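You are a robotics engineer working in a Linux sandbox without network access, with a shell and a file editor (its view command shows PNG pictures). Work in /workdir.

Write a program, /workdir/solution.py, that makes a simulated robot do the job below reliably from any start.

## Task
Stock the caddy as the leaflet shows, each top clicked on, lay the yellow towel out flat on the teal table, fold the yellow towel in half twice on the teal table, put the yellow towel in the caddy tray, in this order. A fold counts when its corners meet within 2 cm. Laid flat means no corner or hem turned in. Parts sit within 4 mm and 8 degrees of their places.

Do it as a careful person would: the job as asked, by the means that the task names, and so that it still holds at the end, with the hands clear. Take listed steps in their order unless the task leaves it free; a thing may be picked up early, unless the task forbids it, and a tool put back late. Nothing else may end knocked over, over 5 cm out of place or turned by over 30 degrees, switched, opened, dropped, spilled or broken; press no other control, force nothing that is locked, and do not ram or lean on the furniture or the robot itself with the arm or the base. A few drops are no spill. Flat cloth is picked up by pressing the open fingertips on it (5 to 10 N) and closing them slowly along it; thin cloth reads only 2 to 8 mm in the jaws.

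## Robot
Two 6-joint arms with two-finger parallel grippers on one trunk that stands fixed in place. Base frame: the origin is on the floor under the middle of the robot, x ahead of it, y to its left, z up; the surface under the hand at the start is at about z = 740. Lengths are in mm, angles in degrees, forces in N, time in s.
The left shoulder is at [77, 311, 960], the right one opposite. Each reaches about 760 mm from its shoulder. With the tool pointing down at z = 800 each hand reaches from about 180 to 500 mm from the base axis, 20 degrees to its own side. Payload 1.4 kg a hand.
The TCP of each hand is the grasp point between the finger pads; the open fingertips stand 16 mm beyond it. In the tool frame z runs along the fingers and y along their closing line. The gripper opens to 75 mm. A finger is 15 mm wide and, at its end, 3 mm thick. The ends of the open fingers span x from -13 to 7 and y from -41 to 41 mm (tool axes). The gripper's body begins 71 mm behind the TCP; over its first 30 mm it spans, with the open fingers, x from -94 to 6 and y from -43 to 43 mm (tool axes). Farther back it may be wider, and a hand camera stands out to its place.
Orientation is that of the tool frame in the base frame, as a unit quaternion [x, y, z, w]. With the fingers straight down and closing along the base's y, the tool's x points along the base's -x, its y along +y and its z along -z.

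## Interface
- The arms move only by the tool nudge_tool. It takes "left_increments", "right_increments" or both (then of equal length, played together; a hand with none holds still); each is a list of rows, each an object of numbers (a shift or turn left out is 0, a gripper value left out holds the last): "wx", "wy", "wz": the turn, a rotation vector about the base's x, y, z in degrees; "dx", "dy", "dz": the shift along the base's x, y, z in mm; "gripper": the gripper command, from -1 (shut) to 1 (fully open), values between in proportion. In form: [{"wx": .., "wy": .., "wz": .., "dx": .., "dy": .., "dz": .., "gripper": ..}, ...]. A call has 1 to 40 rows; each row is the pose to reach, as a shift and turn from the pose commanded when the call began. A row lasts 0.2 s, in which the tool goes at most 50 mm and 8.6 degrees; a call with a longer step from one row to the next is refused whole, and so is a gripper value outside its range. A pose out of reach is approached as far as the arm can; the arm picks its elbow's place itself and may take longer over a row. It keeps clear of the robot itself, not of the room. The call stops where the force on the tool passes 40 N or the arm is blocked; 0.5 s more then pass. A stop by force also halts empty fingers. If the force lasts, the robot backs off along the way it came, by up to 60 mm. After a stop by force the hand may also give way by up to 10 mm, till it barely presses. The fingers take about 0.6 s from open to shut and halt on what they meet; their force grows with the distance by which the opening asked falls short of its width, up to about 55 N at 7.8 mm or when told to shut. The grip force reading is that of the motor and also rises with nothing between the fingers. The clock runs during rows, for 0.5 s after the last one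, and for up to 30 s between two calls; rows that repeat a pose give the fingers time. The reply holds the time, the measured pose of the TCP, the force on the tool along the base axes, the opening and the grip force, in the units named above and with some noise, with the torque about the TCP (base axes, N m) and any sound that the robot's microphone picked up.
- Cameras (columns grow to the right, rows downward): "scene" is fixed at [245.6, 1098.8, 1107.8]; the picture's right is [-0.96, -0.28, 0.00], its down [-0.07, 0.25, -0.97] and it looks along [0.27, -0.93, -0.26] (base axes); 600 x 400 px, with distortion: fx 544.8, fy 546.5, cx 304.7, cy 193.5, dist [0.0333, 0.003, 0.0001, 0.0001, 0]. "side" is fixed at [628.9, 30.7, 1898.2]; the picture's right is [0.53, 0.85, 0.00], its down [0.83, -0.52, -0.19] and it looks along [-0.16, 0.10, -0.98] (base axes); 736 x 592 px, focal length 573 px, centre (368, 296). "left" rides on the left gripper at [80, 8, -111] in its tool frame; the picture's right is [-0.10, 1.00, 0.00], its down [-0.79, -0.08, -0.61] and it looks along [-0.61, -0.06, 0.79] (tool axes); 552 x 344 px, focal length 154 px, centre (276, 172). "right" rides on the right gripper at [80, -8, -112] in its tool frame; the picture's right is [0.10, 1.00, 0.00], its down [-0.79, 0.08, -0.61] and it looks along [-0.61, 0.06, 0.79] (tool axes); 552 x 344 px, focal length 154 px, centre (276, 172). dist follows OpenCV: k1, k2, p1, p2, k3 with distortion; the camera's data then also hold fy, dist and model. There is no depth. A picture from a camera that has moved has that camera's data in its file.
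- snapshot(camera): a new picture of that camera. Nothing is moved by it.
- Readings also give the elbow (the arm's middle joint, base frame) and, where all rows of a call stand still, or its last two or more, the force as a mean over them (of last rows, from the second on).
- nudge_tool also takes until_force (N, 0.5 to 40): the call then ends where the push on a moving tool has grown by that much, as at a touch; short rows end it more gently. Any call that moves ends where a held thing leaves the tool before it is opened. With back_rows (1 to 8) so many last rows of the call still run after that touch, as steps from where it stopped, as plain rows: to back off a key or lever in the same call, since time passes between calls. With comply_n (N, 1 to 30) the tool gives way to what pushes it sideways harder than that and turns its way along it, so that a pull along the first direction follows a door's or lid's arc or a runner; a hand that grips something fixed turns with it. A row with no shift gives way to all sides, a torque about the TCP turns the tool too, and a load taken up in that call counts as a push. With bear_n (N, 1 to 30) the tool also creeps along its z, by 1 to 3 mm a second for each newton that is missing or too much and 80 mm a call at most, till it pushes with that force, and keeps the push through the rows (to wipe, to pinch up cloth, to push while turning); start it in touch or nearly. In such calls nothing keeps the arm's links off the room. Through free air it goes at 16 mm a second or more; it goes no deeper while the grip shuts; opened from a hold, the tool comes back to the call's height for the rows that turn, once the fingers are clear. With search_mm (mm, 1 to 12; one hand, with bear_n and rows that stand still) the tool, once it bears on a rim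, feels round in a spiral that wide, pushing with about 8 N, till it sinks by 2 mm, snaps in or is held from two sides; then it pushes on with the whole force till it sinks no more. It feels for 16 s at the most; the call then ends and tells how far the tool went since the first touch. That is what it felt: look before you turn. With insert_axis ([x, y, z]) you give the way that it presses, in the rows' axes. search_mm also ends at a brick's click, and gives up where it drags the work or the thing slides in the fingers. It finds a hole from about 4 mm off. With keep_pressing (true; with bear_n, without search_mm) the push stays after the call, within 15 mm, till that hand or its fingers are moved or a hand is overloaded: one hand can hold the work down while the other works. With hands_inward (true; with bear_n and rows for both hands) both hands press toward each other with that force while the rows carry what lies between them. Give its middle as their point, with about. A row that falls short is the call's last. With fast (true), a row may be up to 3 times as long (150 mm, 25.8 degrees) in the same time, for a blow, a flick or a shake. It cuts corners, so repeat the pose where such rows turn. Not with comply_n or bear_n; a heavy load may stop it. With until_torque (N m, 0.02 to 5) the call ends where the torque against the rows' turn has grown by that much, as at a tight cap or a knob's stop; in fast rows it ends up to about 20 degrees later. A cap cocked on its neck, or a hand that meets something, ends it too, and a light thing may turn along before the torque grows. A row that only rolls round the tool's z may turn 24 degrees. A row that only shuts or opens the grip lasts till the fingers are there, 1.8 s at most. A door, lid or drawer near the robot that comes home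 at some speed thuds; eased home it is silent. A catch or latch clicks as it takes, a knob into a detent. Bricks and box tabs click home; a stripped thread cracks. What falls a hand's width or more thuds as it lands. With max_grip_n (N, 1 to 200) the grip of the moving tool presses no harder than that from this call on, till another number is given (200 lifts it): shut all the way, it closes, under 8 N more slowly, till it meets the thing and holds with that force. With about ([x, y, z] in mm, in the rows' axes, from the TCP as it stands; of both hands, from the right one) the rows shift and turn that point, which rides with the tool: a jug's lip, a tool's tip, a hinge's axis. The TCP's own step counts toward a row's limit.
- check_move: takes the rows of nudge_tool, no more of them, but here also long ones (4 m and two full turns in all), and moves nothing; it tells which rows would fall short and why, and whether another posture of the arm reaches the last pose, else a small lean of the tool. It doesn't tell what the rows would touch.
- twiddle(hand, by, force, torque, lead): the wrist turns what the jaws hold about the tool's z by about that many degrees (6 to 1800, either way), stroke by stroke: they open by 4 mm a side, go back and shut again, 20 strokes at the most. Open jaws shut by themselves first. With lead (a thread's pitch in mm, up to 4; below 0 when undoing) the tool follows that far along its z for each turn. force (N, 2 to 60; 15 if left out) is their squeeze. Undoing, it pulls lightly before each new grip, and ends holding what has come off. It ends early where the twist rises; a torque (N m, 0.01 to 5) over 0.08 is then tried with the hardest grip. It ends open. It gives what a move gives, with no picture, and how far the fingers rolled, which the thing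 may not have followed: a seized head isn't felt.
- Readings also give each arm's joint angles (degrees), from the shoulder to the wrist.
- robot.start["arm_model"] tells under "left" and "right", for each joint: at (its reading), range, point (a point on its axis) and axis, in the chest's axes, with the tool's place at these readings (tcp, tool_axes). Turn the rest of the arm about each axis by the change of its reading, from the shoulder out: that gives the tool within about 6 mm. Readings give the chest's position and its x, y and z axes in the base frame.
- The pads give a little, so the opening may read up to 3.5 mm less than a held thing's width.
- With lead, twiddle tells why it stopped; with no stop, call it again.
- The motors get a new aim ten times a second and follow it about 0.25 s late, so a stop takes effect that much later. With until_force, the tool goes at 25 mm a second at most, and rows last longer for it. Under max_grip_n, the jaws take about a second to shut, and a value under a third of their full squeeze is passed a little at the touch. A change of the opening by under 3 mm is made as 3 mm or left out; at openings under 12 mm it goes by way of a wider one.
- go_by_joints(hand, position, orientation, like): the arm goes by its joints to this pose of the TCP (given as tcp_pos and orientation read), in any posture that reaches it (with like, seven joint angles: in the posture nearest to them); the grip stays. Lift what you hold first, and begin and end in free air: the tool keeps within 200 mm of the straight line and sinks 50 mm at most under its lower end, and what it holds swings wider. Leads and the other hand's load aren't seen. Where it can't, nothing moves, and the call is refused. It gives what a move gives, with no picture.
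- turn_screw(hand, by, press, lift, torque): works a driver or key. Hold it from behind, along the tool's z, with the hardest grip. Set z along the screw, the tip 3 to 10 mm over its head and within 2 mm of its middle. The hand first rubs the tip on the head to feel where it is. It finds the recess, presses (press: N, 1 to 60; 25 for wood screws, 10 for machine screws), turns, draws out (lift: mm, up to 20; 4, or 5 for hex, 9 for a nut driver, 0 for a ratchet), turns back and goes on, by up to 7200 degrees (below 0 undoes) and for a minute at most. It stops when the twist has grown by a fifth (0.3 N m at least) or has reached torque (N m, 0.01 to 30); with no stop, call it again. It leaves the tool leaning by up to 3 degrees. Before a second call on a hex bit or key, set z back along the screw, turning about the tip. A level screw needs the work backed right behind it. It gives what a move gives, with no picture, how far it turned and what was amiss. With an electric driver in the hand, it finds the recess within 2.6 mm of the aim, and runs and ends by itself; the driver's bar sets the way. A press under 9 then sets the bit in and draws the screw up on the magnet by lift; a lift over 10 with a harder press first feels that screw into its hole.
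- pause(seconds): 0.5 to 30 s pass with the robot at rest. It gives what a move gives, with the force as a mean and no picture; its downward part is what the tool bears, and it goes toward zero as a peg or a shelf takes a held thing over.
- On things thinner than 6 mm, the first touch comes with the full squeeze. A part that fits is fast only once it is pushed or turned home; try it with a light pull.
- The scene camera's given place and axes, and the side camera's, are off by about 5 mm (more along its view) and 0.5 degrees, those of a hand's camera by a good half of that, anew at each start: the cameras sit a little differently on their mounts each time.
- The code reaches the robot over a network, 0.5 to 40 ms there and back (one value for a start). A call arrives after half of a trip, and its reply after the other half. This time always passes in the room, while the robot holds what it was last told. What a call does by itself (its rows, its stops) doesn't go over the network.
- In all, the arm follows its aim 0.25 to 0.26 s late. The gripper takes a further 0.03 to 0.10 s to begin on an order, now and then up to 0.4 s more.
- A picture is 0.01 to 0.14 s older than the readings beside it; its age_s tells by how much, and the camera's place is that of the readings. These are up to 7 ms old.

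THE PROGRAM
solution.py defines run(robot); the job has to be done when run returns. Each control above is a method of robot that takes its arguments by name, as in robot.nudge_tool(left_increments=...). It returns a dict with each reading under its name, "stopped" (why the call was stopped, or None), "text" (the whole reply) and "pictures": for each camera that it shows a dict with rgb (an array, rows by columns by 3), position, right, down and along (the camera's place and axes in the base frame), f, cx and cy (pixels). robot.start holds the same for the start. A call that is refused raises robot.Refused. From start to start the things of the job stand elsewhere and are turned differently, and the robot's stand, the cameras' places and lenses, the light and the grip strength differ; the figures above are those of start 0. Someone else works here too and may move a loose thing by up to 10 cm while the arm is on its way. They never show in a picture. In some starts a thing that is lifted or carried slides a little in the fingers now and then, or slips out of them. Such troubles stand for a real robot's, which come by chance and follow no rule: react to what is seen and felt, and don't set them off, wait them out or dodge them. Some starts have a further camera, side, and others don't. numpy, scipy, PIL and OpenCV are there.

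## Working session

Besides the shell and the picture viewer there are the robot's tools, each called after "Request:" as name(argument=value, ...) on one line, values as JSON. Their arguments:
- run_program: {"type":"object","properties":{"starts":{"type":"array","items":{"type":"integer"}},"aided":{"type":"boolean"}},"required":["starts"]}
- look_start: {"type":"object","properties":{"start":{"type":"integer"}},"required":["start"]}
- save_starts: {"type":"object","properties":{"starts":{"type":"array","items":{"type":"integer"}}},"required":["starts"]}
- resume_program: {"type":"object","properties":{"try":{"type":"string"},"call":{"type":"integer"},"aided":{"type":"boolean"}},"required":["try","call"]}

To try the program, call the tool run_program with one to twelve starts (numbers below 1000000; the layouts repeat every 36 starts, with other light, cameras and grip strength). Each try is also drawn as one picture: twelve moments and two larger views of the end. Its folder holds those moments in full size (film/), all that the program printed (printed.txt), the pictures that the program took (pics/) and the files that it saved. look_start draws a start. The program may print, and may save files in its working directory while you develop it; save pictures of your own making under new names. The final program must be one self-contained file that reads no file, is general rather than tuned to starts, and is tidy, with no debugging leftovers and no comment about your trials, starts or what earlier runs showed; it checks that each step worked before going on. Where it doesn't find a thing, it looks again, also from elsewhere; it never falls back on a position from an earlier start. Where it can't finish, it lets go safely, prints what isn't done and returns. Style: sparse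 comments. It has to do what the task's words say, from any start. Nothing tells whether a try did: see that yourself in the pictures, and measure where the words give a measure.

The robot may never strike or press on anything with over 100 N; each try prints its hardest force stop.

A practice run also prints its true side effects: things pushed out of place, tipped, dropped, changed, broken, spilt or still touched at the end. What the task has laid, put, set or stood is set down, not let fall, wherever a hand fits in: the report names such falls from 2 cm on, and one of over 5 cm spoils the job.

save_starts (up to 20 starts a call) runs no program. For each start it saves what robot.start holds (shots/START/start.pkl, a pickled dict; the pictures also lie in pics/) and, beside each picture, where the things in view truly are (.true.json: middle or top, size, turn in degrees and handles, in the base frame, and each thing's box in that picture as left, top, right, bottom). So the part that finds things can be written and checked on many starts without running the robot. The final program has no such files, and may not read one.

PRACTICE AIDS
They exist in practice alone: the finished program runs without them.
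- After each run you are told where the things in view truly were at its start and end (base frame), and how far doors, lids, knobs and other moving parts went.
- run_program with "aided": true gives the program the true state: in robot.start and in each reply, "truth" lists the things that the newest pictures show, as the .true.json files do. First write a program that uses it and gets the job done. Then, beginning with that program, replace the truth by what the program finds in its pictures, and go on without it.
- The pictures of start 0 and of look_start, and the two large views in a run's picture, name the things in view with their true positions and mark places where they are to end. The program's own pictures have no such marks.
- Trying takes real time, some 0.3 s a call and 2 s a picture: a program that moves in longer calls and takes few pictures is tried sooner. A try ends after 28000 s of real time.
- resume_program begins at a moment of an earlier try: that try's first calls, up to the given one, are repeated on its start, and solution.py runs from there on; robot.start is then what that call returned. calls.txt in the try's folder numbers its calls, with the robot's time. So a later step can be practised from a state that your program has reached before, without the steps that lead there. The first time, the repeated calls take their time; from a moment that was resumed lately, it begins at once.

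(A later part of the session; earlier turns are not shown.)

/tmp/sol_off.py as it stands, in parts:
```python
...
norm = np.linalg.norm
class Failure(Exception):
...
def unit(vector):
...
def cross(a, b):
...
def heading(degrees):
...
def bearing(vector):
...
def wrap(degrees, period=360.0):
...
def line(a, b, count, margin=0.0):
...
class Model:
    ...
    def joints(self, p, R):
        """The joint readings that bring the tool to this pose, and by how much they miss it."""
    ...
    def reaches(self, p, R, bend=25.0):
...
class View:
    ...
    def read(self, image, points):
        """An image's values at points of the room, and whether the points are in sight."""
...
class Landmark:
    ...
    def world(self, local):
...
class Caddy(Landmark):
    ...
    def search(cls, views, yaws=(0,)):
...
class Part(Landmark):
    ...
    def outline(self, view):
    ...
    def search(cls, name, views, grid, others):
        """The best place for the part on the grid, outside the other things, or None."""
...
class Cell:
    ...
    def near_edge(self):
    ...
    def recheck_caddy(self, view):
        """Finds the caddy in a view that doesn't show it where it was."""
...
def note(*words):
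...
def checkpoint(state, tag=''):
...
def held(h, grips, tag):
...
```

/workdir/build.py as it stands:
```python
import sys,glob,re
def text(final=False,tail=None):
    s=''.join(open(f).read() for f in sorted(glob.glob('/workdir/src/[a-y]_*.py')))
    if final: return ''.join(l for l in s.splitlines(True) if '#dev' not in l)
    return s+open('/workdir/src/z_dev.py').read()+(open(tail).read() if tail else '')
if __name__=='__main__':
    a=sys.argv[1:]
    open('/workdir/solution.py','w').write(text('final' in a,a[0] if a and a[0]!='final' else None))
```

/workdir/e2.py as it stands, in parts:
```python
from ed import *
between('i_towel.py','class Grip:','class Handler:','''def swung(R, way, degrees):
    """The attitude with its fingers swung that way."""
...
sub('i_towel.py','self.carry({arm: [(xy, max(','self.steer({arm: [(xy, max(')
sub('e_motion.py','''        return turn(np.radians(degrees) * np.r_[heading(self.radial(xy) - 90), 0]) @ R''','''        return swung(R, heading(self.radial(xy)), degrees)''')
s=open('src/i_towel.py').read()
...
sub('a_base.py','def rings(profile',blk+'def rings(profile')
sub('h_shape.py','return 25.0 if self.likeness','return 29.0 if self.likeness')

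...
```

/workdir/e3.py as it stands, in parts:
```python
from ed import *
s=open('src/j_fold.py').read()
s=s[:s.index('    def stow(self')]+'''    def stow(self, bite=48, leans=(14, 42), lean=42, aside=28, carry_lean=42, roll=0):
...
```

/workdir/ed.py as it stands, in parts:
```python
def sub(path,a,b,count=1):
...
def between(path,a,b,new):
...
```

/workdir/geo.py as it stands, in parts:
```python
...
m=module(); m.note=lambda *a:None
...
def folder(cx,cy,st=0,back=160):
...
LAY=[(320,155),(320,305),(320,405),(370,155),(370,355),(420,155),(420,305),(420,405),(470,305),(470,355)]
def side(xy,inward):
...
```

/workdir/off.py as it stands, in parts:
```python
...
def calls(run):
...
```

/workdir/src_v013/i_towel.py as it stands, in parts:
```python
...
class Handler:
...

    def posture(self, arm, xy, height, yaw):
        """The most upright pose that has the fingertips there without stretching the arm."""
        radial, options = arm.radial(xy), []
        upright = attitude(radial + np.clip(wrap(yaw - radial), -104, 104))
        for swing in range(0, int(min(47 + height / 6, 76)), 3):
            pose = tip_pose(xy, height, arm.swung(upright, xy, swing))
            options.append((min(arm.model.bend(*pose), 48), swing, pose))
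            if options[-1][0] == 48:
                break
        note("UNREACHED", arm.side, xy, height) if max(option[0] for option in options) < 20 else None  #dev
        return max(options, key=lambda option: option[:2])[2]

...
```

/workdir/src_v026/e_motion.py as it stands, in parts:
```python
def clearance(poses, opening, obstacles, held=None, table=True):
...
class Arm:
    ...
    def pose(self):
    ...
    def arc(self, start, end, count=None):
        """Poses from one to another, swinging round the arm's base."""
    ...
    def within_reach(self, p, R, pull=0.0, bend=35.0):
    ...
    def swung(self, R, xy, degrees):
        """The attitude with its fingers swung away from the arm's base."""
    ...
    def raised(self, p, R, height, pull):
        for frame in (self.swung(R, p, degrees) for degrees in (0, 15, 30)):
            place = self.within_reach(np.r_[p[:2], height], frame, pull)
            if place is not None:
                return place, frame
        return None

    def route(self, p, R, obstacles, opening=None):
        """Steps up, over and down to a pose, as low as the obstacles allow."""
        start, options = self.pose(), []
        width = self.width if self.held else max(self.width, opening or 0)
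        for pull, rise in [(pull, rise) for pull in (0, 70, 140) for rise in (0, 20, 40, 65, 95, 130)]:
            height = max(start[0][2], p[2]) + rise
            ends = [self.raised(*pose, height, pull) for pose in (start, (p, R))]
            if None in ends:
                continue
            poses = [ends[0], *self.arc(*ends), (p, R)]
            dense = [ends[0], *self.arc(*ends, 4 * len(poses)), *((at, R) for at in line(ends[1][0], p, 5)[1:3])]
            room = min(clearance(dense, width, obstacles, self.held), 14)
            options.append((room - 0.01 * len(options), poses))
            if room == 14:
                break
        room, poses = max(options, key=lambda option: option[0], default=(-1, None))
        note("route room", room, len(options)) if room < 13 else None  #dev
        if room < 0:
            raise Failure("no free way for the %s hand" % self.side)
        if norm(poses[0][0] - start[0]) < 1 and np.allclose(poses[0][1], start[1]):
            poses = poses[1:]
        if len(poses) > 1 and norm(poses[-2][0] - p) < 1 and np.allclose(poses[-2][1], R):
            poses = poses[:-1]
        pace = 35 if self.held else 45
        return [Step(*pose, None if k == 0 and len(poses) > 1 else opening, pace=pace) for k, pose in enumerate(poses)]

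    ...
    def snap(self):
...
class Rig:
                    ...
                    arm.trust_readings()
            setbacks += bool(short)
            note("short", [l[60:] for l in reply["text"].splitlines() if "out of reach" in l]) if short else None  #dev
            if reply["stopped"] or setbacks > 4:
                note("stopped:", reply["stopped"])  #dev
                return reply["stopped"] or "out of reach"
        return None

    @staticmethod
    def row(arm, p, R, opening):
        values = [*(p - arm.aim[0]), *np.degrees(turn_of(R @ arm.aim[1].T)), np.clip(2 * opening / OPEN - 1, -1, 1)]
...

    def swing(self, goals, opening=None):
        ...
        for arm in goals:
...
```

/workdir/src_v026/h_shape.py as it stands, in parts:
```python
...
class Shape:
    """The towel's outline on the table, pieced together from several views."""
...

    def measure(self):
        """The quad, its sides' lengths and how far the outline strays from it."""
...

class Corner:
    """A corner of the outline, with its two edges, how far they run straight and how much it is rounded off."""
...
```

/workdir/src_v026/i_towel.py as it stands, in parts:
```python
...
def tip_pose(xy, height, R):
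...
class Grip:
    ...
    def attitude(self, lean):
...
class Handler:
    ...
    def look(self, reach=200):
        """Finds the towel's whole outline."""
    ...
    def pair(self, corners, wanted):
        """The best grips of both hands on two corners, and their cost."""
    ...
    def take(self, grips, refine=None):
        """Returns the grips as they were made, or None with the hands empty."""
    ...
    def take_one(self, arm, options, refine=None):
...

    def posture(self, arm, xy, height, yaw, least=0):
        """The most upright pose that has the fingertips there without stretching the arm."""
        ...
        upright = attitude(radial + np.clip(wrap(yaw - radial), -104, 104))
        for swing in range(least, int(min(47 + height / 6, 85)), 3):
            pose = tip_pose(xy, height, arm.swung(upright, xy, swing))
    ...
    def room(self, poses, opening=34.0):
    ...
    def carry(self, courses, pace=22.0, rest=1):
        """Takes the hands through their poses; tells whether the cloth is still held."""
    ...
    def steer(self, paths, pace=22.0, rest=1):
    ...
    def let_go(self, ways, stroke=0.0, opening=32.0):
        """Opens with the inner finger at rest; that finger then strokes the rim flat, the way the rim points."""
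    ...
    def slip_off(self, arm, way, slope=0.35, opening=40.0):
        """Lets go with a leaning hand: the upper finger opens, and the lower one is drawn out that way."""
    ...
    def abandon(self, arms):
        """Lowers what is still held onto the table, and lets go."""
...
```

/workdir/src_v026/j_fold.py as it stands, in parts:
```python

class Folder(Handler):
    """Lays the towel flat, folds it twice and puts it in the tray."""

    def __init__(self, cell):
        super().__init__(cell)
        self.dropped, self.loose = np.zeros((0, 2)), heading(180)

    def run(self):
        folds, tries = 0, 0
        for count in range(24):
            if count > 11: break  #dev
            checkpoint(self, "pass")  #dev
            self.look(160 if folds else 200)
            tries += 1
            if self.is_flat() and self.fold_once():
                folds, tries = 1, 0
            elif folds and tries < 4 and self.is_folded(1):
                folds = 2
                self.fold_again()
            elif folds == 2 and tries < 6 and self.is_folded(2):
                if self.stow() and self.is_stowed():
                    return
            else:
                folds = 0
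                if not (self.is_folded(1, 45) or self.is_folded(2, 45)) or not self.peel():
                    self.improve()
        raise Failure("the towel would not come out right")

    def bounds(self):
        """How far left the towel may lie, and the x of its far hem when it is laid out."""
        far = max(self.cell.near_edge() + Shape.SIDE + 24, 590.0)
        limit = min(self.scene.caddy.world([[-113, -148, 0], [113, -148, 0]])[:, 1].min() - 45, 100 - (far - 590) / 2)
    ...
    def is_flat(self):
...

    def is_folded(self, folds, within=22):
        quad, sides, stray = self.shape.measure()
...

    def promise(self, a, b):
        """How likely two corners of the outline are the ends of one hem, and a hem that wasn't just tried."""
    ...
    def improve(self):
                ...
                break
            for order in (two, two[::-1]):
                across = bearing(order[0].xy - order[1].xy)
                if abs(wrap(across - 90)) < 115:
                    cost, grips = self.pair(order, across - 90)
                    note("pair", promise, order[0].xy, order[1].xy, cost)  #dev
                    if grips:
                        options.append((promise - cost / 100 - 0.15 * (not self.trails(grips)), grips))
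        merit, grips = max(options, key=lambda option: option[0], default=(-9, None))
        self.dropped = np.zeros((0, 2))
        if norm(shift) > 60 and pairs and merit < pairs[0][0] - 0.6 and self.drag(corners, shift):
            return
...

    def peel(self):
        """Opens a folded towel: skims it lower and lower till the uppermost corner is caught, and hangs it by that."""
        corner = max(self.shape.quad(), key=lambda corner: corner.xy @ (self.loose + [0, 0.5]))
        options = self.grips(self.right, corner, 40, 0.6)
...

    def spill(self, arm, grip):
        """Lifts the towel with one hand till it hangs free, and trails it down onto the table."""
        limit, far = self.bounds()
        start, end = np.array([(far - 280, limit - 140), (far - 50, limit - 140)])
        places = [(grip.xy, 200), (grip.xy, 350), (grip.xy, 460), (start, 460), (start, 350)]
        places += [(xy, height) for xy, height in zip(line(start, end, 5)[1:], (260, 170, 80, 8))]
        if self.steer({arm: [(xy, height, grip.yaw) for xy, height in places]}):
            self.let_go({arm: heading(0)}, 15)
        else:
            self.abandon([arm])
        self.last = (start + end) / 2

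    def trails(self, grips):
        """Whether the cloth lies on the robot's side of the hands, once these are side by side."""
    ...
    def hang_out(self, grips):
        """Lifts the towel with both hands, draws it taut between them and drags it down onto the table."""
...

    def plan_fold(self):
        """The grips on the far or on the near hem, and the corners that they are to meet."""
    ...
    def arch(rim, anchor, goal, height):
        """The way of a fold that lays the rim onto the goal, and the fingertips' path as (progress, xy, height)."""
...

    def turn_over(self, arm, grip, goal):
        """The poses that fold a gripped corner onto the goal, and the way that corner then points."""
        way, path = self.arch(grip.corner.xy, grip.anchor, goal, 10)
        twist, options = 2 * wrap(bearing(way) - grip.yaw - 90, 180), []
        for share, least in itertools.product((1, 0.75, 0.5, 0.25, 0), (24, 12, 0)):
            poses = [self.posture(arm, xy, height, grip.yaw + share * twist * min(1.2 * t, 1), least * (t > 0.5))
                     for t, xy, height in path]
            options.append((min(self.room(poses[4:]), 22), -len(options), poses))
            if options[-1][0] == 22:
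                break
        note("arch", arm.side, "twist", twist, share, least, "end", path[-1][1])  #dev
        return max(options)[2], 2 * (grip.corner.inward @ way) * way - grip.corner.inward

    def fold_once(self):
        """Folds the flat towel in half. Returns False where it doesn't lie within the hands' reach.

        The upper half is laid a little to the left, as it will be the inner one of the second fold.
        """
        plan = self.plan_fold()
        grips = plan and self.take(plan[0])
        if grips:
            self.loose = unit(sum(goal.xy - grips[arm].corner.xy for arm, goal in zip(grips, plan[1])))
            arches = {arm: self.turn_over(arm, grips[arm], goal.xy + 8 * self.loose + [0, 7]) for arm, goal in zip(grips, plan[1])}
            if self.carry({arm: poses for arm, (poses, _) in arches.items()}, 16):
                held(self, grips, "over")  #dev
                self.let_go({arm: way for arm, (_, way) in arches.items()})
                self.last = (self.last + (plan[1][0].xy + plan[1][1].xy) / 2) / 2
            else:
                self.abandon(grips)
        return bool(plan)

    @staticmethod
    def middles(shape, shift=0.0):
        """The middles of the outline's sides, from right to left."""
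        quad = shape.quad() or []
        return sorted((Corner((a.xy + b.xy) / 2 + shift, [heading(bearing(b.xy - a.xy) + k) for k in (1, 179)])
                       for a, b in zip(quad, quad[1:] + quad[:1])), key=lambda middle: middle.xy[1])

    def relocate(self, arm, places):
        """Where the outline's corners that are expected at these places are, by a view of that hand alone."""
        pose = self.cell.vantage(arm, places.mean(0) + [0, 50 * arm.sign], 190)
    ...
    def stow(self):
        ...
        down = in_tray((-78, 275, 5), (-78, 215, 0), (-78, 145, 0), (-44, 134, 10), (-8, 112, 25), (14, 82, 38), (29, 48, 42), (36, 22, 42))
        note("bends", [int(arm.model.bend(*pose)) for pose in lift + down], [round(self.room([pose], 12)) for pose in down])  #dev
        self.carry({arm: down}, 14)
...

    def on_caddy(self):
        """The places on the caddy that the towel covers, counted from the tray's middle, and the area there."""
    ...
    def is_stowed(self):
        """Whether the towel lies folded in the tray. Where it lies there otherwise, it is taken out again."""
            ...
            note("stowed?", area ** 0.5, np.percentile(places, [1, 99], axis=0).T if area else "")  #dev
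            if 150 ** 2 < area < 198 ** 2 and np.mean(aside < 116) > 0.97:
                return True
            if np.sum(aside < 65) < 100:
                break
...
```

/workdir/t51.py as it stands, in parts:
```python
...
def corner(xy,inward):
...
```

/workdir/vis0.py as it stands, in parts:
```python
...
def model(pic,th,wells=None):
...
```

```bash
cd /workdir && cat ed.py && python3 - <<'E'
from ed import *
between('j_fold.py','class Folder(Handler):','    def bounds(self):','''class Folder(Handler):
    """Lays the towel flat, folds it twice and puts it in the tray."""

    def __init__(self, cell):
        super().__init__(cell)
        self.dropped = np.zeros((0, 2))

    def run(self):
        folds, tries = 0, 0
        for count in range(40):
            if count > 8: break  #dev
            checkpoint(self, "pass")  #dev
            self.look(160 if folds else 200)
            tries += 1
            if self.is_flat() and self.fold_once():
                folds, tries = 1, 0
            elif folds and tries < 6 and self.is_folded(1):
                if not self.draw_aside():
                    folds = 2
                    self.fold_again()
            elif folds == 2 and tries < 9 and self.is_folded(2):
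                if self.stow() and self.is_stowed():
                    return
            else:
                if folds: break  #dev
                folds = 0
                if not (self.is_folded(1, 35) or self.is_folded(2, 35)) or not self.peel():
                    self.improve()
        raise Failure("the towel would not come out right")

''')
sub('j_fold.py','Shape.SIDE + 24, 590.0','Shape.SIDE + 24, 600.0')
between('j_fold.py','    def is_folded(self','    def promise(','''    def is_folded(self, folds, slack=0):
        """Whether the outline is that of the towel folded so often; layers that miss each other make it larger."""
        box = np.array([corner.xy for corner in self.shape.box()])
        sides = np.sort(norm(box[:2] - box[1:3], axis=1))
        note("folded?", folds, sides, "fill %.3f" % (self.shape.area / sides.prod())) if not slack else None  #dev
        slack += 14  #dev
        return (np.abs(sides - ((168, 334) if folds == 1 else (168, 173))) < 13 + slack).all() and (
            self.shape.area > (0.92 - slack / 300) * sides.prod())

''')
sub('j_fold.py','''max(self.shape.quad(), key=lambda corner: corner.xy @ (self.loose + [0, 0.5]))''','self.loose_corner(self.shape)')
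between('j_fold.py','    def spill(self','    def trails(','''    def spill(self, arm, grip):
        """Lifts the towel with one hand till it hangs free, and trails it down onto the table."""
        limit, far = self.bounds()
        start, end = np.array([(far - 200, limit - 165 - 110 * arm.sign), (far - 200, limit - 165 + 130 * arm.sign)])
        places = [(grip.xy, 200), (grip.xy, 350), (grip.xy, 460), (start, 460), (start, 350)]
        places += [(xy, height) for xy, height in zip(line(start, end, 5)[1:], (260, 170, 80, 8))]
        if self.steer({arm: [(xy, height, grip.yaw) for xy, height in places]}):
            self.let_go({arm: unit(end - start)}, 15)
        else:
            self.abandon([arm])
        self.last = (start + end) / 2

''')
between('j_fold.py','    def plan_fold(self','    @staticmethod\n    def arch','')
between('j_fold.py','    def turn_over(self','    def on_caddy(self','''    def turn_over(self, arm, grip, goal):
        """The poses that fold a gripped corner onto the goal, and the way that corner then points."""
        way, path = self.arch(grip.corner.xy, grip.anchor, goal, 10)
        twist, options = 2 * wrap(bearing(way) - grip.yaw - 90, 180), []
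        for share in (1, 0.75, 0.5, 0.25, 0):
            poses = [self.posture(arm, xy, height, grip.yaw + share * twist * min(1.2 * t, 1)) for t, xy, height in path]
            options.append((min(self.room(poses[4:]), 22), share, poses))
            if options[-1][0] == 22:
                break
        note("arch", arm.side, "twist", twist, share, 0, "end", path[-1][1])  #dev
        return max(options)[2], 2 * (grip.corner.inward @ way) * way - grip.corner.inward

    def fold_once(self):
        """Folds the far hem onto the near one. Returns False where the towel doesn't lie right for that.

        The upper half is laid a little to the left, as it will be the inner one of the second fold.
        """
        quad = self.shape.quad()
        k = int(np.argmax([quad[k].xy[0] + quad[k - 1].xy[0] for k in range(4)]))
        far, near = (quad[k], quad[k - 1]), np.array([quad[k - 3].xy, quad[k - 2].xy])
        yaw = bearing(far[0].xy - far[1].xy) - 90
        grips = self.pair(far, yaw)[1]
        note("fold plans", yaw, bool(grips), near[:, 0] - self.cell.near_edge())  #dev
        if not grips or abs(yaw) > 15 or near[:, 0].min() < max(self.cell.near_edge() + 8, 230):
            return False
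        if self.take(grips):
            arches = {arm: self.turn_over(arm, grips[arm], goal + [-6, 6]) for arm, goal in zip(grips, near)}
            if self.carry({arm: poses for arm, (poses, _) in arches.items()}, 16):
                held(self, grips, "over")  #dev
                self.let_go({arm: way for arm, (_, way) in arches.items()})
                self.last = (self.last + near.mean(0)) / 2
            else:
                self.abandon(grips)
        return True

    @staticmethod
    def ends(shape, aside=0.0):
        """Places on the right and on the left end of the strip, so far from their middles toward its far side."""
        box = shape.box()
        middles = sorted(((a.xy + b.xy) / 2 for a, b in zip(box, box[1:] + box[:1])), key=lambda xy: xy[1])[::3]
        across = heading(bearing(middles[1] - middles[0]) - 90)
        return [Corner(xy + aside * across, [heading(bearing(across) + way * k) for k in (1, 179)])
                for xy, way in zip(middles, (1, -1))]

    def take_end(self, aside):
        options = self.grips(self.right, self.ends(self.shape, aside)[0], 44, 0.99, pile=4.5, tilts=(10, 18, 25, 0))
        return self.take_one(self.right, options, lambda shape: self.ends(shape, aside))

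    def draw_aside(self):
        """Draws the strip to where the hands have room for the second fold. Returns False where it lies there."""
        right, left = self.ends(self.shape)
        shift = np.array([395, min(self.scene.caddy.xy[1] - 295, -148)]) - left.xy
        if shift[1] > -18:
            return False
        shift[0] = np.clip(shift[0], shift[1] / 2, -shift[1] / 2)
        grip = self.take_end(np.clip(120 * cross(left.inward, shift) / (left.inward @ shift), -48, 48))
        note("aside", left.xy, shift, bearing(right.inward))  #dev
        if grip:
            self.last = self.last + shift
            if self.carry({self.right: [tip_pose(grip.anchor + t * shift, 12, grip.attitude(14 + 16 * t)) for t in (0.3, 0.6, 1)]}, 18):
                self.slip_off(self.right, left.inward, opening=32)
            else:
                self.abandon([self.right])
        return True

    def fold_again(self):
        """Folds the strip's right end onto its left one.

        The hand holds it nearer to the loose corners, which would else flop over; the crease is stiffer.
        """
        checkpoint(self, "fold again")  #dev
        arm, goal = self.right, self.ends(self.shape, -25)[1].xy
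        grip = self.take_end(-25)
        if grip is None:
            return
        way, path = self.arch(grip.anchor - 29 * grip.corner.inward, grip.anchor, goal, 13)
        poses = [tip_pose(xy, height, grip.attitude(14 - 59 * min(1.2 * t, 1))) for t, xy, height in path]
        note("bends", [int(arm.model.bend(*pose)) for pose in poses], self.room(poses), "goal", goal, "end", path[-1][1])  #dev
        if not self.carry({arm: poses}, 14):
            return self.abandon([arm])
        held(self, [arm], "over")  #dev
        self.slip_off(arm, way)
        self.last = goal - Shape.SIDE / 4 * way

    @staticmethod
    def loose_corner(shape):
        return max(shape.box(), key=lambda corner: corner.xy[1] - corner.xy[0])

    def into_tray(self, tilt):
        """Poses that lay a towel which hangs by its corner along a diagonal of the tray, and that diagonal."""
        caddy, options = self.scene.caddy, []
        for diagonal, first, last in itertools.product((135, 45, -135), (15, 0, 30), (35, 25)):
            way = heading(diagonal + np.degrees(caddy.pose[2]))
            R = attitude(wrap(bearing(way) + 90, 180), tilt)
            poses = [tip_pose(caddy.world(Caddy.TRAY)[:2] + shift * way, height, swung(R, -way, first + t * (last - first)))
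                     for shift, height, t in ((-108, 275, 0), (-108, 205, 0), (-54, 192, 0.3), (6, 156, 0.6), (42, 112, 0.85),
                                              (62, 62, 1), (71, 24, 1))]
            bend = min(self.left.model.bend(*pose) for pose in poses)
            if bend > 25 and self.room(poses, 12) > 3:
                options.append((min(bend, 55) + last / 3 - len(options) / 10, poses, way))
        if not options:
            raise Failure("the tray is out of reach")
        return max(options, key=lambda option: option[0])[1:]

    def stow(self):
        """Lifts the folded towel by its four corners, so that they stay together, and lays it into the tray.

        Returns whether it was lifted.
        """
        checkpoint(self, "stow")  #dev
        arm = self.left
        options = self.grips(arm, self.loose_corner(self.shape), 52, 0.99, pile=12, tilts=(20, 28, 12))
        grip = self.take_one(arm, options, Shape.box)
        if grip is None:
            return False
        lift = [tip_pose(grip.anchor + shift, height, grip.attitude(lean))
                for shift, height, lean in (((8, -8), 70, 38), ((15, -5), 150, 32), ((15, 40), 230, 30))]
        down, way = self.into_tray(max(grip.tilt, 20))
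        lift.append(self.posture(arm, grip.anchor + [15, 80], 335, grip.yaw))
        above = self.posture(arm, down[0][0][:2], 335, bearing(down[0][1][:, 1]) - 90)
        if not self.carry({arm: lift + arm.arc(lift[-1], above) + down[:1]}, 20, 3):
            self.abandon([arm])
            return True
        self.cell.recheck_caddy(self.snap(arm))
        held(self, [arm], "carried")  #dev
        down, way = self.into_tray(max(grip.tilt, 20))
        note("bends", [int(arm.model.bend(*pose)) for pose in lift + [above] + down], self.room(down, 12), bearing(way))  #dev
        self.carry({arm: down}, 14)
        held(self, [arm], "in tray")  #dev
        self.slip_off(arm, way, 1.0)
        return True

''')
sub('j_fold.py','150 ** 2 < area','140 ** 2 < area')
sub('j_fold.py','''            if np.sum(aside < 65) < 100:''','''            return True  #dev
            if np.sum(aside < 65) < 100:''')
sub('h_shape.py','''    def measure(self):''','''    def box(self):
        """The corners of the least rectangle round the outline."""
        points = cv2.boxPoints(cv2.minAreaRect(np.float32(self.outline))).astype(float) if len(self.outline) else []
        return [Corner(points[k - 1], unit(points[[k, k - 2]] - points[k - 1])) for k in range(len(points))]

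    def measure(self):''')
sub('i_towel.py','def posture(self, arm, xy, height, yaw, least=0):','def posture(self, arm, xy, height, yaw):')
sub('i_towel.py','range(least, int(','range(0, int(')
sub('e_motion.py','''        if room < 0:
''','''        if room < min(clearance([start], width, obstacles, self.held) - 8, 0) or poses is None:
''')
E
grep -n "refine(shape)" src/i_towel.py; sed -n 1,200p off.py | head -50
```

```text
def sub(path,a,b,count=1):
    path='/workdir/src/'+path; t=open(path).read(); assert a in t,(path,a); open(path,'w').write(t.replace(a,b,count))
def between(path,a,b,new):
    path='/workdir/src/'+path; t=open(path).read(); i=t.index(a); j=t.index(b,i) if b else len(t); open(path,'w').write(t[:i]+new+t[j:])
169:        corners = refine(shape) if refine else shape.corners(165)
import os; os.environ['OMP_NUM_THREADS']='1'; os.environ['OPENBLAS_NUM_THREADS']='1'
import build,types,pickle,sys,numpy as np,cv2
def module(tail=None):
    m=types.ModuleType('sol'); t=build.text(tail=tail); open('/tmp/sol_off.py','w').write(t); exec(compile(t,'/tmp/sol_off.py','exec'),m.__dict__); return m
def calls(run):
    out=[]
    with open(f'/workdir/runs/{run}/calls.pkl','rb') as f:
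        while True:
            try: out.append(pickle.load(f))
            except Exception: break
    return out
def decode(r):
    r=dict(r); r['pictures']={k:dict(p,rgb=cv2.imdecode(p['rgb'],1)) for k,p in r.get('pictures',{}).items()}; return r
class End(BaseException): pass
class Replay:
    class Refused(Exception): pass
    def __init__(s,run,m,stop=None):
        s.c=calls(run); s.m=m; s.start=decode(s.c[0][2]); s.i=0; s.stop=stop or len(s.c); m.DEV['n']=0; s.see(s.start)
    def see(s,r):
        if 'truth' in r: s.m.DEV['truth']={t['name']:t for t in r['truth']}
        s.m.DEV['time']=r.get('time',s.m.DEV['time'])
    def __getattr__(s,name):
        def call(**a):
            s.i+=1; s.m.DEV['n']=s.i
            if s.i>=min(s.stop+1,len(s.c)): raise End('end')
            n,aa,r=s.c[s.i]
            if n!=name or aa.get('camera')!=a.get('camera'): raise End(f'diverged at {s.i}: {n} vs {name}')
            if 'refused' in r: raise s.Refused(r['refused'])
            s.see(r); return decode(r)
        return call
```

```bash
cd /workdir && python3 - <<'E'
import re,glob,numpy as np
rows=[]
for run in sorted(glob.glob('runs/026_*')+glob.glob('runs/013_*')+glob.glob('runs/012_*')+glob.glob('runs/011_*')):
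    L=open(run+'/notes.txt').read().splitlines()
    for i,l in enumerate(L):
        if '] take left' in l and '] take right' in L[i+1]:
            g=[re.search(r'yaw (\S+) tilt (\d+).*?\[\s*([-\d.]+)\s+([-\d.]+)\s*\]',x).groups() for x in L[i:i+2]]
            seg=[]
            for x in L[i+2:]:
                if '] shape' in x: break
                seg.append(x)
            met=any('other arm' in x for x in seg); body=any("robot's body" in x for x in seg)
            d=np.array(g[0][2:],float)-np.array(g[1][2:],float)
            if met or body or d[1]<170: print(run[5:],l[:6],g,'d',d.round(),'MET'*met,'BODY'*body)
E
```

```text
011_start109 [287 3 [('-62.91', '18', '558.3', '94.8'), ('28.96', '0', '258.', '86.')] d [300.   9.] MET 
011_start12 [240 3 [('-71.55', '37', '235.3', '-303.'), ('97.64', '0', '567.9', '-284.4')] d [-333.  -19.] MET 
013_start0 [265 3 [('-55', '18', '271.6', '-164.8'), ('32', '18', '592.2', '-245.')] d [-321.   80.] MET 
013_start1 [218 3 [('-37', '25', '588.4', '82.4'), ('14', '18', '592.2', '-242.7')] d [ -4. 325.]  BODY
013_start12 [276 4 [('-73', '31', '252.1', '-269.3'), ('32', '18', '578.5', '-341.3')] d [-326.   72.] MET 
013_start5 [232 3 [('-49', '25', '587.5', '90.9'), ('-35', '0', '255.8', '102.')] d [332. -11.]  
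013_start5 [276 4 [('-96', '0', '228.5', '110.3'), ('70', '43', '562.1', '95.')] d [-334.   15.]  BODY
013_start5 [327 5 [('-47', '0', '263.', '-118.6'), ('15', '18', '583.4', '-222.9')] d [-320.  104.] MET 
026_start0 [488 8 [('40', '0', '303.6', '9.8'), ('98', '37', '549.1', '-52.3')] d [-246.   62.] MET 
026_start0 [539 9 [('36', '0', '299.2', '27.8'), ('88', '37', '570.8', '-40.8')] d [-272.   69.] MET 
026_start1 [219 3 [('-31', '25', '588.3', '101.3'), ('16', '18', '591.1', '-225.8')] d [ -3. 327.]  BODY
026_start1 [292 4 [('-59', '43', '606.4', '-60.3'), ('-18', '0', '307.6', '-158.8')] d [299.  99.]  
026_start15 [309 5 [('-44', '43', '555.6', '-137.1'), ('-37', '0', '263.2', '-232.7')] d [292.  96.]  
026_start3 [345 5 [('51', '0', '287.6', '68.6'), ('60', '25', '559.8', '-48.')] d [-272.  117.]  
026_start3 [449 7 [('-38', '31', '591.3', '64.2'), ('32', '10', '577.4', '-265.5')] d [ 14. 330.]  BODY
026_start5 [277 4 [('-69', '43', '584.5', '-37.'), ('148', '18', '245.8', '-73.8')] d [339.  37.] MET 
026_start5 [303 4 [('-87', '0', '218.4', '30.3'), ('-20', '0', '318.2', '-284.1')] d [-100.  314.]  BODY
```

```bash
cd /workdir && python3 - <<'E'
from ed import *
sub('j_fold.py','''            for order in (two, two[::-1]):
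                across = bearing(order[0].xy - order[1].xy)
                if abs(wrap(across - 90)) < 115:
                    cost, grips = self.pair(order, across - 90)
                    note("pair", promise, order[0].xy, order[1].xy, cost)  #dev
                    if grips:
                        options.append((promise - cost / 100 - 0.15 * (not self.trails(grips)), grips))
''','''            left, right = sorted(two, key=lambda corner: -corner.xy[1])
            if left.xy[1] - right.xy[1] > max(0.34 * norm(left.xy - right.xy), 90):
                cost, grips = self.pair((left, right), bearing(left.xy - right.xy) - 90)
                note("pair", promise, left.xy, right.xy, cost)  #dev
                if grips:
                    options.append((promise - cost / 100 - 0.15 * (not self.trails(grips)), grips))
''')
between('j_fold.py','        if norm(shift) > 60 and pairs','    def peel(self','''        if grips and merit > pairs[0][0] - 0.6:
            self.hang_out(grips)
        elif norm(shift) > 60:
            self.drag(sorted(corners, key=lambda corner: 0.5 * max(corner.angle - 100, 0) - corner.xy @ unit(shift)), shift)
        elif grips:
            self.hang_out(grips)
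        else:
            arm, grip = self.take_any(sorted(corners, key=lambda corner: -corner.likeness))
            if grip:
                self.spill(arm, grip)

    def take_any(self, corners, shift=0.0):
        """Pinches the first of these corners that a hand reaches."""
        for corner in corners:
            options = [(cost + norm(corner.xy + shift - arm.model.base[:2]) / 20, arm, grip) for arm in self.cell.arms
                       for cost, grip in self.grips(arm, corner, corner.bite, 0.8 * (corner.angle > 125))[:1]]
            if options:
                cost, arm, grip = min(options, key=lambda option: option[0])
                return arm, self.take_one(arm, [(cost, grip)])
        raise Failure("the towel is out of reach")

    def drag(self, corners, shift):
        arm, grip = self.take_any(corners, shift)
        note("drag", arm.side, grip and grip.xy, shift)  #dev
        if grip:
            end = grip.xy + shift
            self.steer({arm: [(xy, 18, grip.yaw) for xy in line(grip.anchor, end, 5)[1:]] + [(end, 7, grip.yaw)]})
            self.let_go({arm: -grip.corner.inward})
            self.last = self.last + shift

''')
sub('e_motion.py','''        for frame in (self.swung(R, p, degrees) for degrees in (0, 15, 30)):
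            place = self.within_reach(np.r_[p[:2], height], frame, pull)
''','''        for frame, degrees in itertools.product((R, attitude(bearing(R[:, 1]) - 90)), (0, 15, 30)):
            frame = self.swung(frame, p, degrees)
            place = self.within_reach(np.r_[p[:2], height], frame, pull)
''')
E
cat > t52.py <<'E'
from geo import *
class S:
    def __init__(s,c,w,h,rot=0):
        u,v=m.heading(rot),m.heading(rot+90); s.outline=np.array([c+a*w/2*u+b*h/2*v for a,b in((-1,-1),(1,-1),(1,1),(-1,1))]); s.area=w*h; s.centre=np.array(c)
    box=m.Shape.box
for cx,cy in LAY:
    f=folder(cx,cy); limit,far=f.bounds(); out=[(cx,cy),int(limit),int(far)]
    log=[]
    def carry(c,pace=0,rest=1):
        for a,P in c.items(): log.append((min(int(a.model.bend(*p)) for p in P),max(int(a.model.bend(*p)) for p in P),int(f.room(P,12))))
        return True
    f.carry=carry; f.slip_off=lambda *a,**k:None; f.take_one=lambda arm,o,r=None:(log.append('y%d t%d'%(o[0][1].yaw,o[0][1].tilt)),o[0][1])[1] if o else log.append('NONE')
    m.held=lambda *a:None; f.snap=lambda a:None; f.cell.recheck_caddy=lambda v:None
    f.shape=S(np.array([far-250,limit-185.]),168,334); f.last=f.shape.centre; f.draw_aside(); c=f.last
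    f.shape=S(c,168,334); f.fold_again()
    f.shape=S(c+[0,82],168,172); f.stow(); print(*out,c.round(),log)
E
python3 t52.py
```

```text
(320, 155) -53 600 [ 388. -315.] ['y0 t10', (74, 101, 45), 'y0 t10', (85, 119, 19), 'y-135 t20', (0, 102, 54), (100, 118, 10)]
(320, 305) 95 600 [ 395. -315.] ['y0 t10', (80, 117, 45), 'y0 t10', (83, 117, 32), 'y-135 t20', (53, 111, 69), (81, 128, 10)]
(320, 405) 95 600 [ 395. -315.] ['y0 t10', (80, 117, 45), 'y0 t10', (83, 117, 32), 'y-135 t20', (53, 107, 69), (73, 124, 12)]
(370, 155) -53 600 [ 388. -315.] ['y0 t10', (74, 101, 45), 'y0 t10', (85, 119, 25), 'y-135 t20', (0, 95, 68), (71, 169, 10)]
(370, 355) 95 600 [ 395. -315.] ['y0 t10', (80, 117, 45), 'y0 t10', (83, 117, 32), 'y-135 t20', (0, 94, 69), (84, 142, 10)]
(420, 155) -53 607 [ 395. -315.] ['y0 t10', (71, 99, 45), 'y0 t10', (83, 117, 32), 'y-135 t20', (0, 94, 69), (83, 158, 10)]
(420, 305) 91 607 [ 395. -315.] ['y0 t10', (81, 116, 45), 'y0 t10', (83, 117, 32), 'y-135 t20', (0, 94, 69), (69, 144, 10)]
(420, 405) 91 607 [ 395. -315.] ['y0 t10', (81, 116, 45), 'y0 t10', (83, 117, 32), 'y-135 t20', (0, 94, 69), (66, 124, 10)]
(470, 305) 66 657 [ 395. -315.] ['y0 t10', (89, 113, 45), 'y0 t10', (83, 117, 32), 'y-135 t20', (0, 94, 69), (74, 134, 10)]
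(470, 355) 66 657 [ 395. -315.] ['y0 t10', (89, 113, 45), 'y0 t10', (83, 117, 32), 'y-135 t20', (0, 94, 69), (72, 126, 10)]
```

```bash
cd /workdir && cat >> t52.py <<'E'
    if (cx,cy) in ((370,155),(420,305),(320,155)):
        def carry(c,pace=0,rest=1):
            for a,P in c.items():
                for p in P: print('   ',p[0].round(),np.degrees(a.model.joints(*p)[0]).round(),round(a.model.joints(*p)[1],1))
            return True
        f.carry=carry; f.stow()
print(np.degrees(f.left.model.limits))
E
python3 t52.py | grep -v "^(" | head -70 | tr -s ' '; grep -c "" /dev/null; python3 - <<'E'
import pickle,glob,numpy as np
from off import calls
for run in ['026_start22','026_start1','026_start5','026_start2']:
    q=np.array([r[s+'_joint angles'] for n,a,r in calls(run) for s in('left','right') if s+'_joint angles' in r]); print(run,q.min(0),q.max(0))
E
```

```text
 [ 343. -184. 823.] [ 61. 42. 96. 0. 80. -77.] 0.0
 [ 351. -182. 904.] [ 60. 38. 79. 27. 77. -77.] 0.0
 [ 351. -137. 985.] [ 56. 29. 75. 43. 75. -80.] 0.0
 [ 350. -98. 1089.] [ 59. 26. 55. 66. 93. -76.] 0.0
 [ 337. -59. 1089.] [ 59. 25. 53. 74. 96. -62.] 0.0
 [ 322. -22. 1090.] [ 58. 23. 54. 80. 97. -48.] 0.0
 [ 306. 15. 1090.] [ 55. 19. 57. 84. 96. -35.] 0.0
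 [ 288. 50. 1091.] [ 52. 13. 65. 85. 94. -23.] 1.9
 [ 268. 84. 1091.] [ 48. 5. 73. 85. 92. -12.] 1.1
 [ 246. 117. 1092.] [44. -3. 82. 84. 89. -1.] 0.0
 [ 246. 117. 1031.] [ 34. -8. 102. 69. 72. -6.] 0.0
 [ 246. 117. 1031.] [ 34. -8. 102. 69. 72. -6.] 0.0
 [246. 117. 961.] [ 34. -9. 119. 53. 72. -6.] 0.0
 [286. 157. 948.] [ 19. -1. 116. 56. 63. -20.] 0.0
 [329. 200. 911.] [ 6. 13. 110. 58. 57. -34.] 0.0
 [355. 227. 866.] [ -0. 26. 105. 58. 53. -42.] 0.0
 [370. 241. 816.] [ -3. 37. 101. 55. 52. -46.] 0.0
 [376. 248. 778.] [ -4. 44. 101. 50. 52. -48.] 0.0
 [ 343. -184. 823.] [ 61. 42. 96. 0. 80. -77.] 0.0
 [ 351. -182. 904.] [ 60. 38. 79. 27. 77. -77.] 0.0
 [ 351. -137. 985.] [ 56. 29. 75. 43. 75. -80.] 0.0
 [ 350. -98. 1089.] [ 59. 26. 55. 66. 93. -76.] 0.0
 [ 364. -79. 1089.] [ 58. 38. 32. 82. 98. -62.] 0.0
 [ 376. -60. 1089.] [ 56. 41. 28. 85. 102. -50.] 20.1
 [ 388. -41. 1089.] [ 53. 40. 28. 85. 103. -37.] 40.9
 [ 398. -21. 1089.] [ 49. 39. 28. 85. 101. -25.] 58.1
 [ 407. -1. 1090.] [ 45. 38. 29. 85. 98. -12.] 69.4
 [ 415. 19. 1090.] [39. 37. 31. 85. 94. 1.] 73.3
 [ 422. 40. 1090.] [34. 35. 34. 85. 90. 14.] 69.2
 [ 428. 60. 1090.] [29. 33. 37. 85. 86. 27.] 57.6
 [ 433. 80. 1090.] [25. 31. 41. 85. 85. 39.] 40.3
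 [ 437. 101. 1090.] [21. 29. 45. 85. 85. 51.] 19.5
 [ 440. 121. 1091.] [19. 25. 51. 83. 87. 64.] 0.0
 [ 443. 116. 1031.] [ 25. 19. 72. 68. 104. 71.] 0.0
 [ 443. 116. 1031.] [ 25. 19. 72. 68. 104. 71.] 0.0
 [443. 116. 961.] [ 25. 18. 90. 52. 104. 71.] 0.0
 [403. 156. 948.] [ 21. 3. 113. 37. 100. 67.] 0.0
 [360. 199. 911.] [ 14. -11. 137. 21. 94. 62.] 0.0
 [333. 225. 866.] [ 6. -15. 154. 4. 87. 58.] 0.0
 [319. 240. 816.] [ 0. -5. 166. -19. 82. 55.] 0.0
 [312. 246. 778.] [ -2. 11. 170. -39. 81. 53.] 0.0
 [ 349. -184. 823.] [ 60. 43. 95. 1. 79. -77.] 0.0
 [ 357. -182. 904.] [ 59. 39. 78. 28. 77. -78.] 0.0
 [ 357. -137. 985.] [ 56. 30. 73. 44. 75. -80.] 0.0
 [ 356. -98. 1089.] [ 59. 27. 53. 66. 92. -77.] 0.0
 [ 388. -62. 1089.] [ 54. 41. 27. 85. 97. -62.] 1.1
 [ 416. -24. 1089.] [ 49. 41. 27. 85. 98. -49.] 22.9
 [ 439. 16. 1089.] [ 42. 40. 27. 85. 98. -36.] 40.4
 [ 458. 57. 1090.] [ 35. 39. 27. 85. 95. -22.] 51.2
 [ 473. 99. 1090.] [27. 38. 29. 85. 91. -9.] 53.5
 [ 483. 142. 1090.] [19. 37. 31. 85. 88. 5.] 46.6
 [ 489. 185. 1090.] [11. 35. 34. 85. 86. 18.] 31.7
 [ 491. 228. 1091.] [ 5. 33. 38. 85. 85. 31.] 10.7
 [ 489. 270. 1091.] [-1. 24. 53. 76. 87. 44.] 0.0
 [ 493. 266. 1031.] [ 2. 22. 69. 65. 95. 49.] 0.0
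 [ 493. 266. 1031.] [ 2. 22. 69. 65. 95. 49.] 0.0
 [493. 266. 961.] [ 2. 20. 87. 48. 95. 49.] 0.0
 [453. 306. 948.] [ -6. 9. 106. 36. 87. 43.] 0.0
 [410. 349. 911.] [-18. 3. 124. 23. 77. 35.] 0.0
 [383. 375. 866.] [-27. 5. 136. 9. 68. 29.] 0.0
 [369. 390. 816.] [-33. 13. 142. -6. 63. 26.] 0.0
 [362. 396. 778.] [-35. 22. 144. -15. 62. 24.] 0.0
[[-145. -85. 5. -85. 5. -115.]
 [ 170. 115. 172. 85. 175. 115.]]
0
026_start22 [-35.2 -34.6   0.   19.7 -18.2  54.9 -96.5] [ 68.4  74.3   0.  164.2  86.2 129.4 100.9]
026_start1 [ -34.6  -37.2    0.    38.8  -14.7   62.9 -116.5] [ 73.5  70.    0.  154.4  85.1 148.   85. ]
026_start5 [ -31.8  -29.5    0.    19.7  -12.7   64.6 -126.4] [102.   76.3   0.  147.7  87.1 163.9  81.9]
026_start2 [-38.8 -31.9   0.   31.9 -13.6  63.3 -90.9] [ 74.4  74.8   0.  161.2  84.9 121.5  64.8]
```

```bash
cd /workdir && python3 - <<'E'
from ed import *
sub('j_fold.py','''        down, way = self.into_tray(max(grip.tilt, 20))
        lift.append(self.posture(arm, grip.anchor + [15, 80], 335, grip.yaw))
        above = self.posture(arm, down[0][0][:2], 335, bearing(down[0][1][:, 1]) - 90)
        if not self.carry({arm: lift + arm.arc(lift[-1], above) + down[:1]}, 20, 3):
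''','''        p, R = self.into_tray(max(grip.tilt, 20))[0][0]
        lift += [self.posture(arm, (x, y), 325, yaw)
                 for x, y, yaw in line([*grip.anchor + [15, 70], grip.yaw], [*p[:2], bearing(R[:, 1]) - 90], 8)]
        if not self.carry({arm: lift + [(p, R)]}, 20, 3):
''')
sub('j_fold.py','lift + [above] + down','lift + down')
sub('j_fold.py','''            bend = min(self.left.model.bend(*pose) for pose in poses)
            if bend > 25 and self.room(poses, 12) > 3:
                options.append((min(bend, 55) + last / 3 - len(options) / 10, poses, way))
''','''            bends = [self.left.model.bend(*pose) for pose in poses]
            if min(bends) > 25 and self.room(poses, 12) > 3:
                options.append((min(*bends, 55) - max(*bends, 140) + last / 3 - len(options) / 10, poses, way))
''')
sub('j_fold.py','(135, 45, -135), (15, 0, 30)','(-135, 135, 45), (15, 0, 30)')
sub('j_fold.py','''        note("bends", [int(arm.model.bend(*pose)) for pose in lift + down]''','''        note("bends", [int(arm.model.bend(*pose)) for pose in lift + down]''')
E
sed -i '/^    if (cx,cy) in ((370,155)/,$d' t52.py; python3 t52.py; python3 - <<'E'
from geo import *
for cx,cy in LAY:
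    f=folder(cx,cy); P,w=f.into_tray(20); print((cx,cy),int(m.bearing(w)),[int(np.degrees(np.arcsin(p[1][2,1]))) for p in P[::6]],end='; ')
E
grep -n "class Leaflet" -A22 src/c_scene.py | grep -n "gap" -A6
```

```text
(320, 155) -53 600 [ 388. -315.] ['y0 t10', (74, 101, 45), 'y0 t10', (85, 119, 19), 'y-135 t20', (48, 102, 54), (100, 118, 10)]
(320, 305) 95 600 [ 395. -315.] ['y0 t10', (80, 117, 45), 'y0 t10', (83, 117, 32), 'y-135 t20', (53, 111, 69), (81, 128, 10)]
(320, 405) 95 600 [ 395. -315.] ['y0 t10', (80, 117, 45), 'y0 t10', (83, 117, 32), 'y-135 t20', (53, 107, 69), (73, 124, 12)]
(370, 155) -53 600 [ 388. -315.] ['y0 t10', (74, 101, 45), 'y0 t10', (85, 119, 25), 'y-135 t20', (50, 95, 68), (83, 138, 10)]
(370, 355) 95 600 [ 395. -315.] ['y0 t10', (80, 117, 45), 'y0 t10', (83, 117, 32), 'y-135 t20', (53, 94, 69), (84, 142, 10)]
(420, 155) -53 607 [ 395. -315.] ['y0 t10', (71, 99, 45), 'y0 t10', (83, 117, 32), 'y-135 t20', (48, 94, 69), (68, 131, 10)]
(420, 305) 91 607 [ 395. -315.] ['y0 t10', (81, 116, 45), 'y0 t10', (83, 117, 32), 'y-135 t20', (51, 94, 69), (55, 101, 12)]
(420, 405) 91 607 [ 395. -315.] ['y0 t10', (81, 116, 45), 'y0 t10', (83, 117, 32), 'y-135 t20', (48, 94, 69), (66, 124, 10)]
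(470, 305) 66 657 [ 395. -315.] ['y0 t10', (89, 113, 45), 'y0 t10', (83, 117, 32), 'y-135 t20', (48, 94, 69), (74, 134, 10)]
(470, 355) 66 657 [ 395. -315.] ['y0 t10', (89, 113, 45), 'y0 t10', (83, 117, 32), 'y-135 t20', (48, 94, 69), (72, 126, 10)]
(320, 155) 45 [-14, -35]; (320, 305) 45 [0, -35]; (320, 405) 45 [0, -25]; (370, 155) -135 [14, 35]; (370, 355) 135 [-14, -35]; (420, 155) -135 [14, 35]; (420, 305) 45 [-14, -25]; (420, 405) 135 [-14, -35]; (470, 305) 135 [-29, -35]; (470, 355) 135 [-29, -35]; 
```

```bash
cd /workdir && python3 build.py && python3 -c "import solution"
```

```text
(no output)
```

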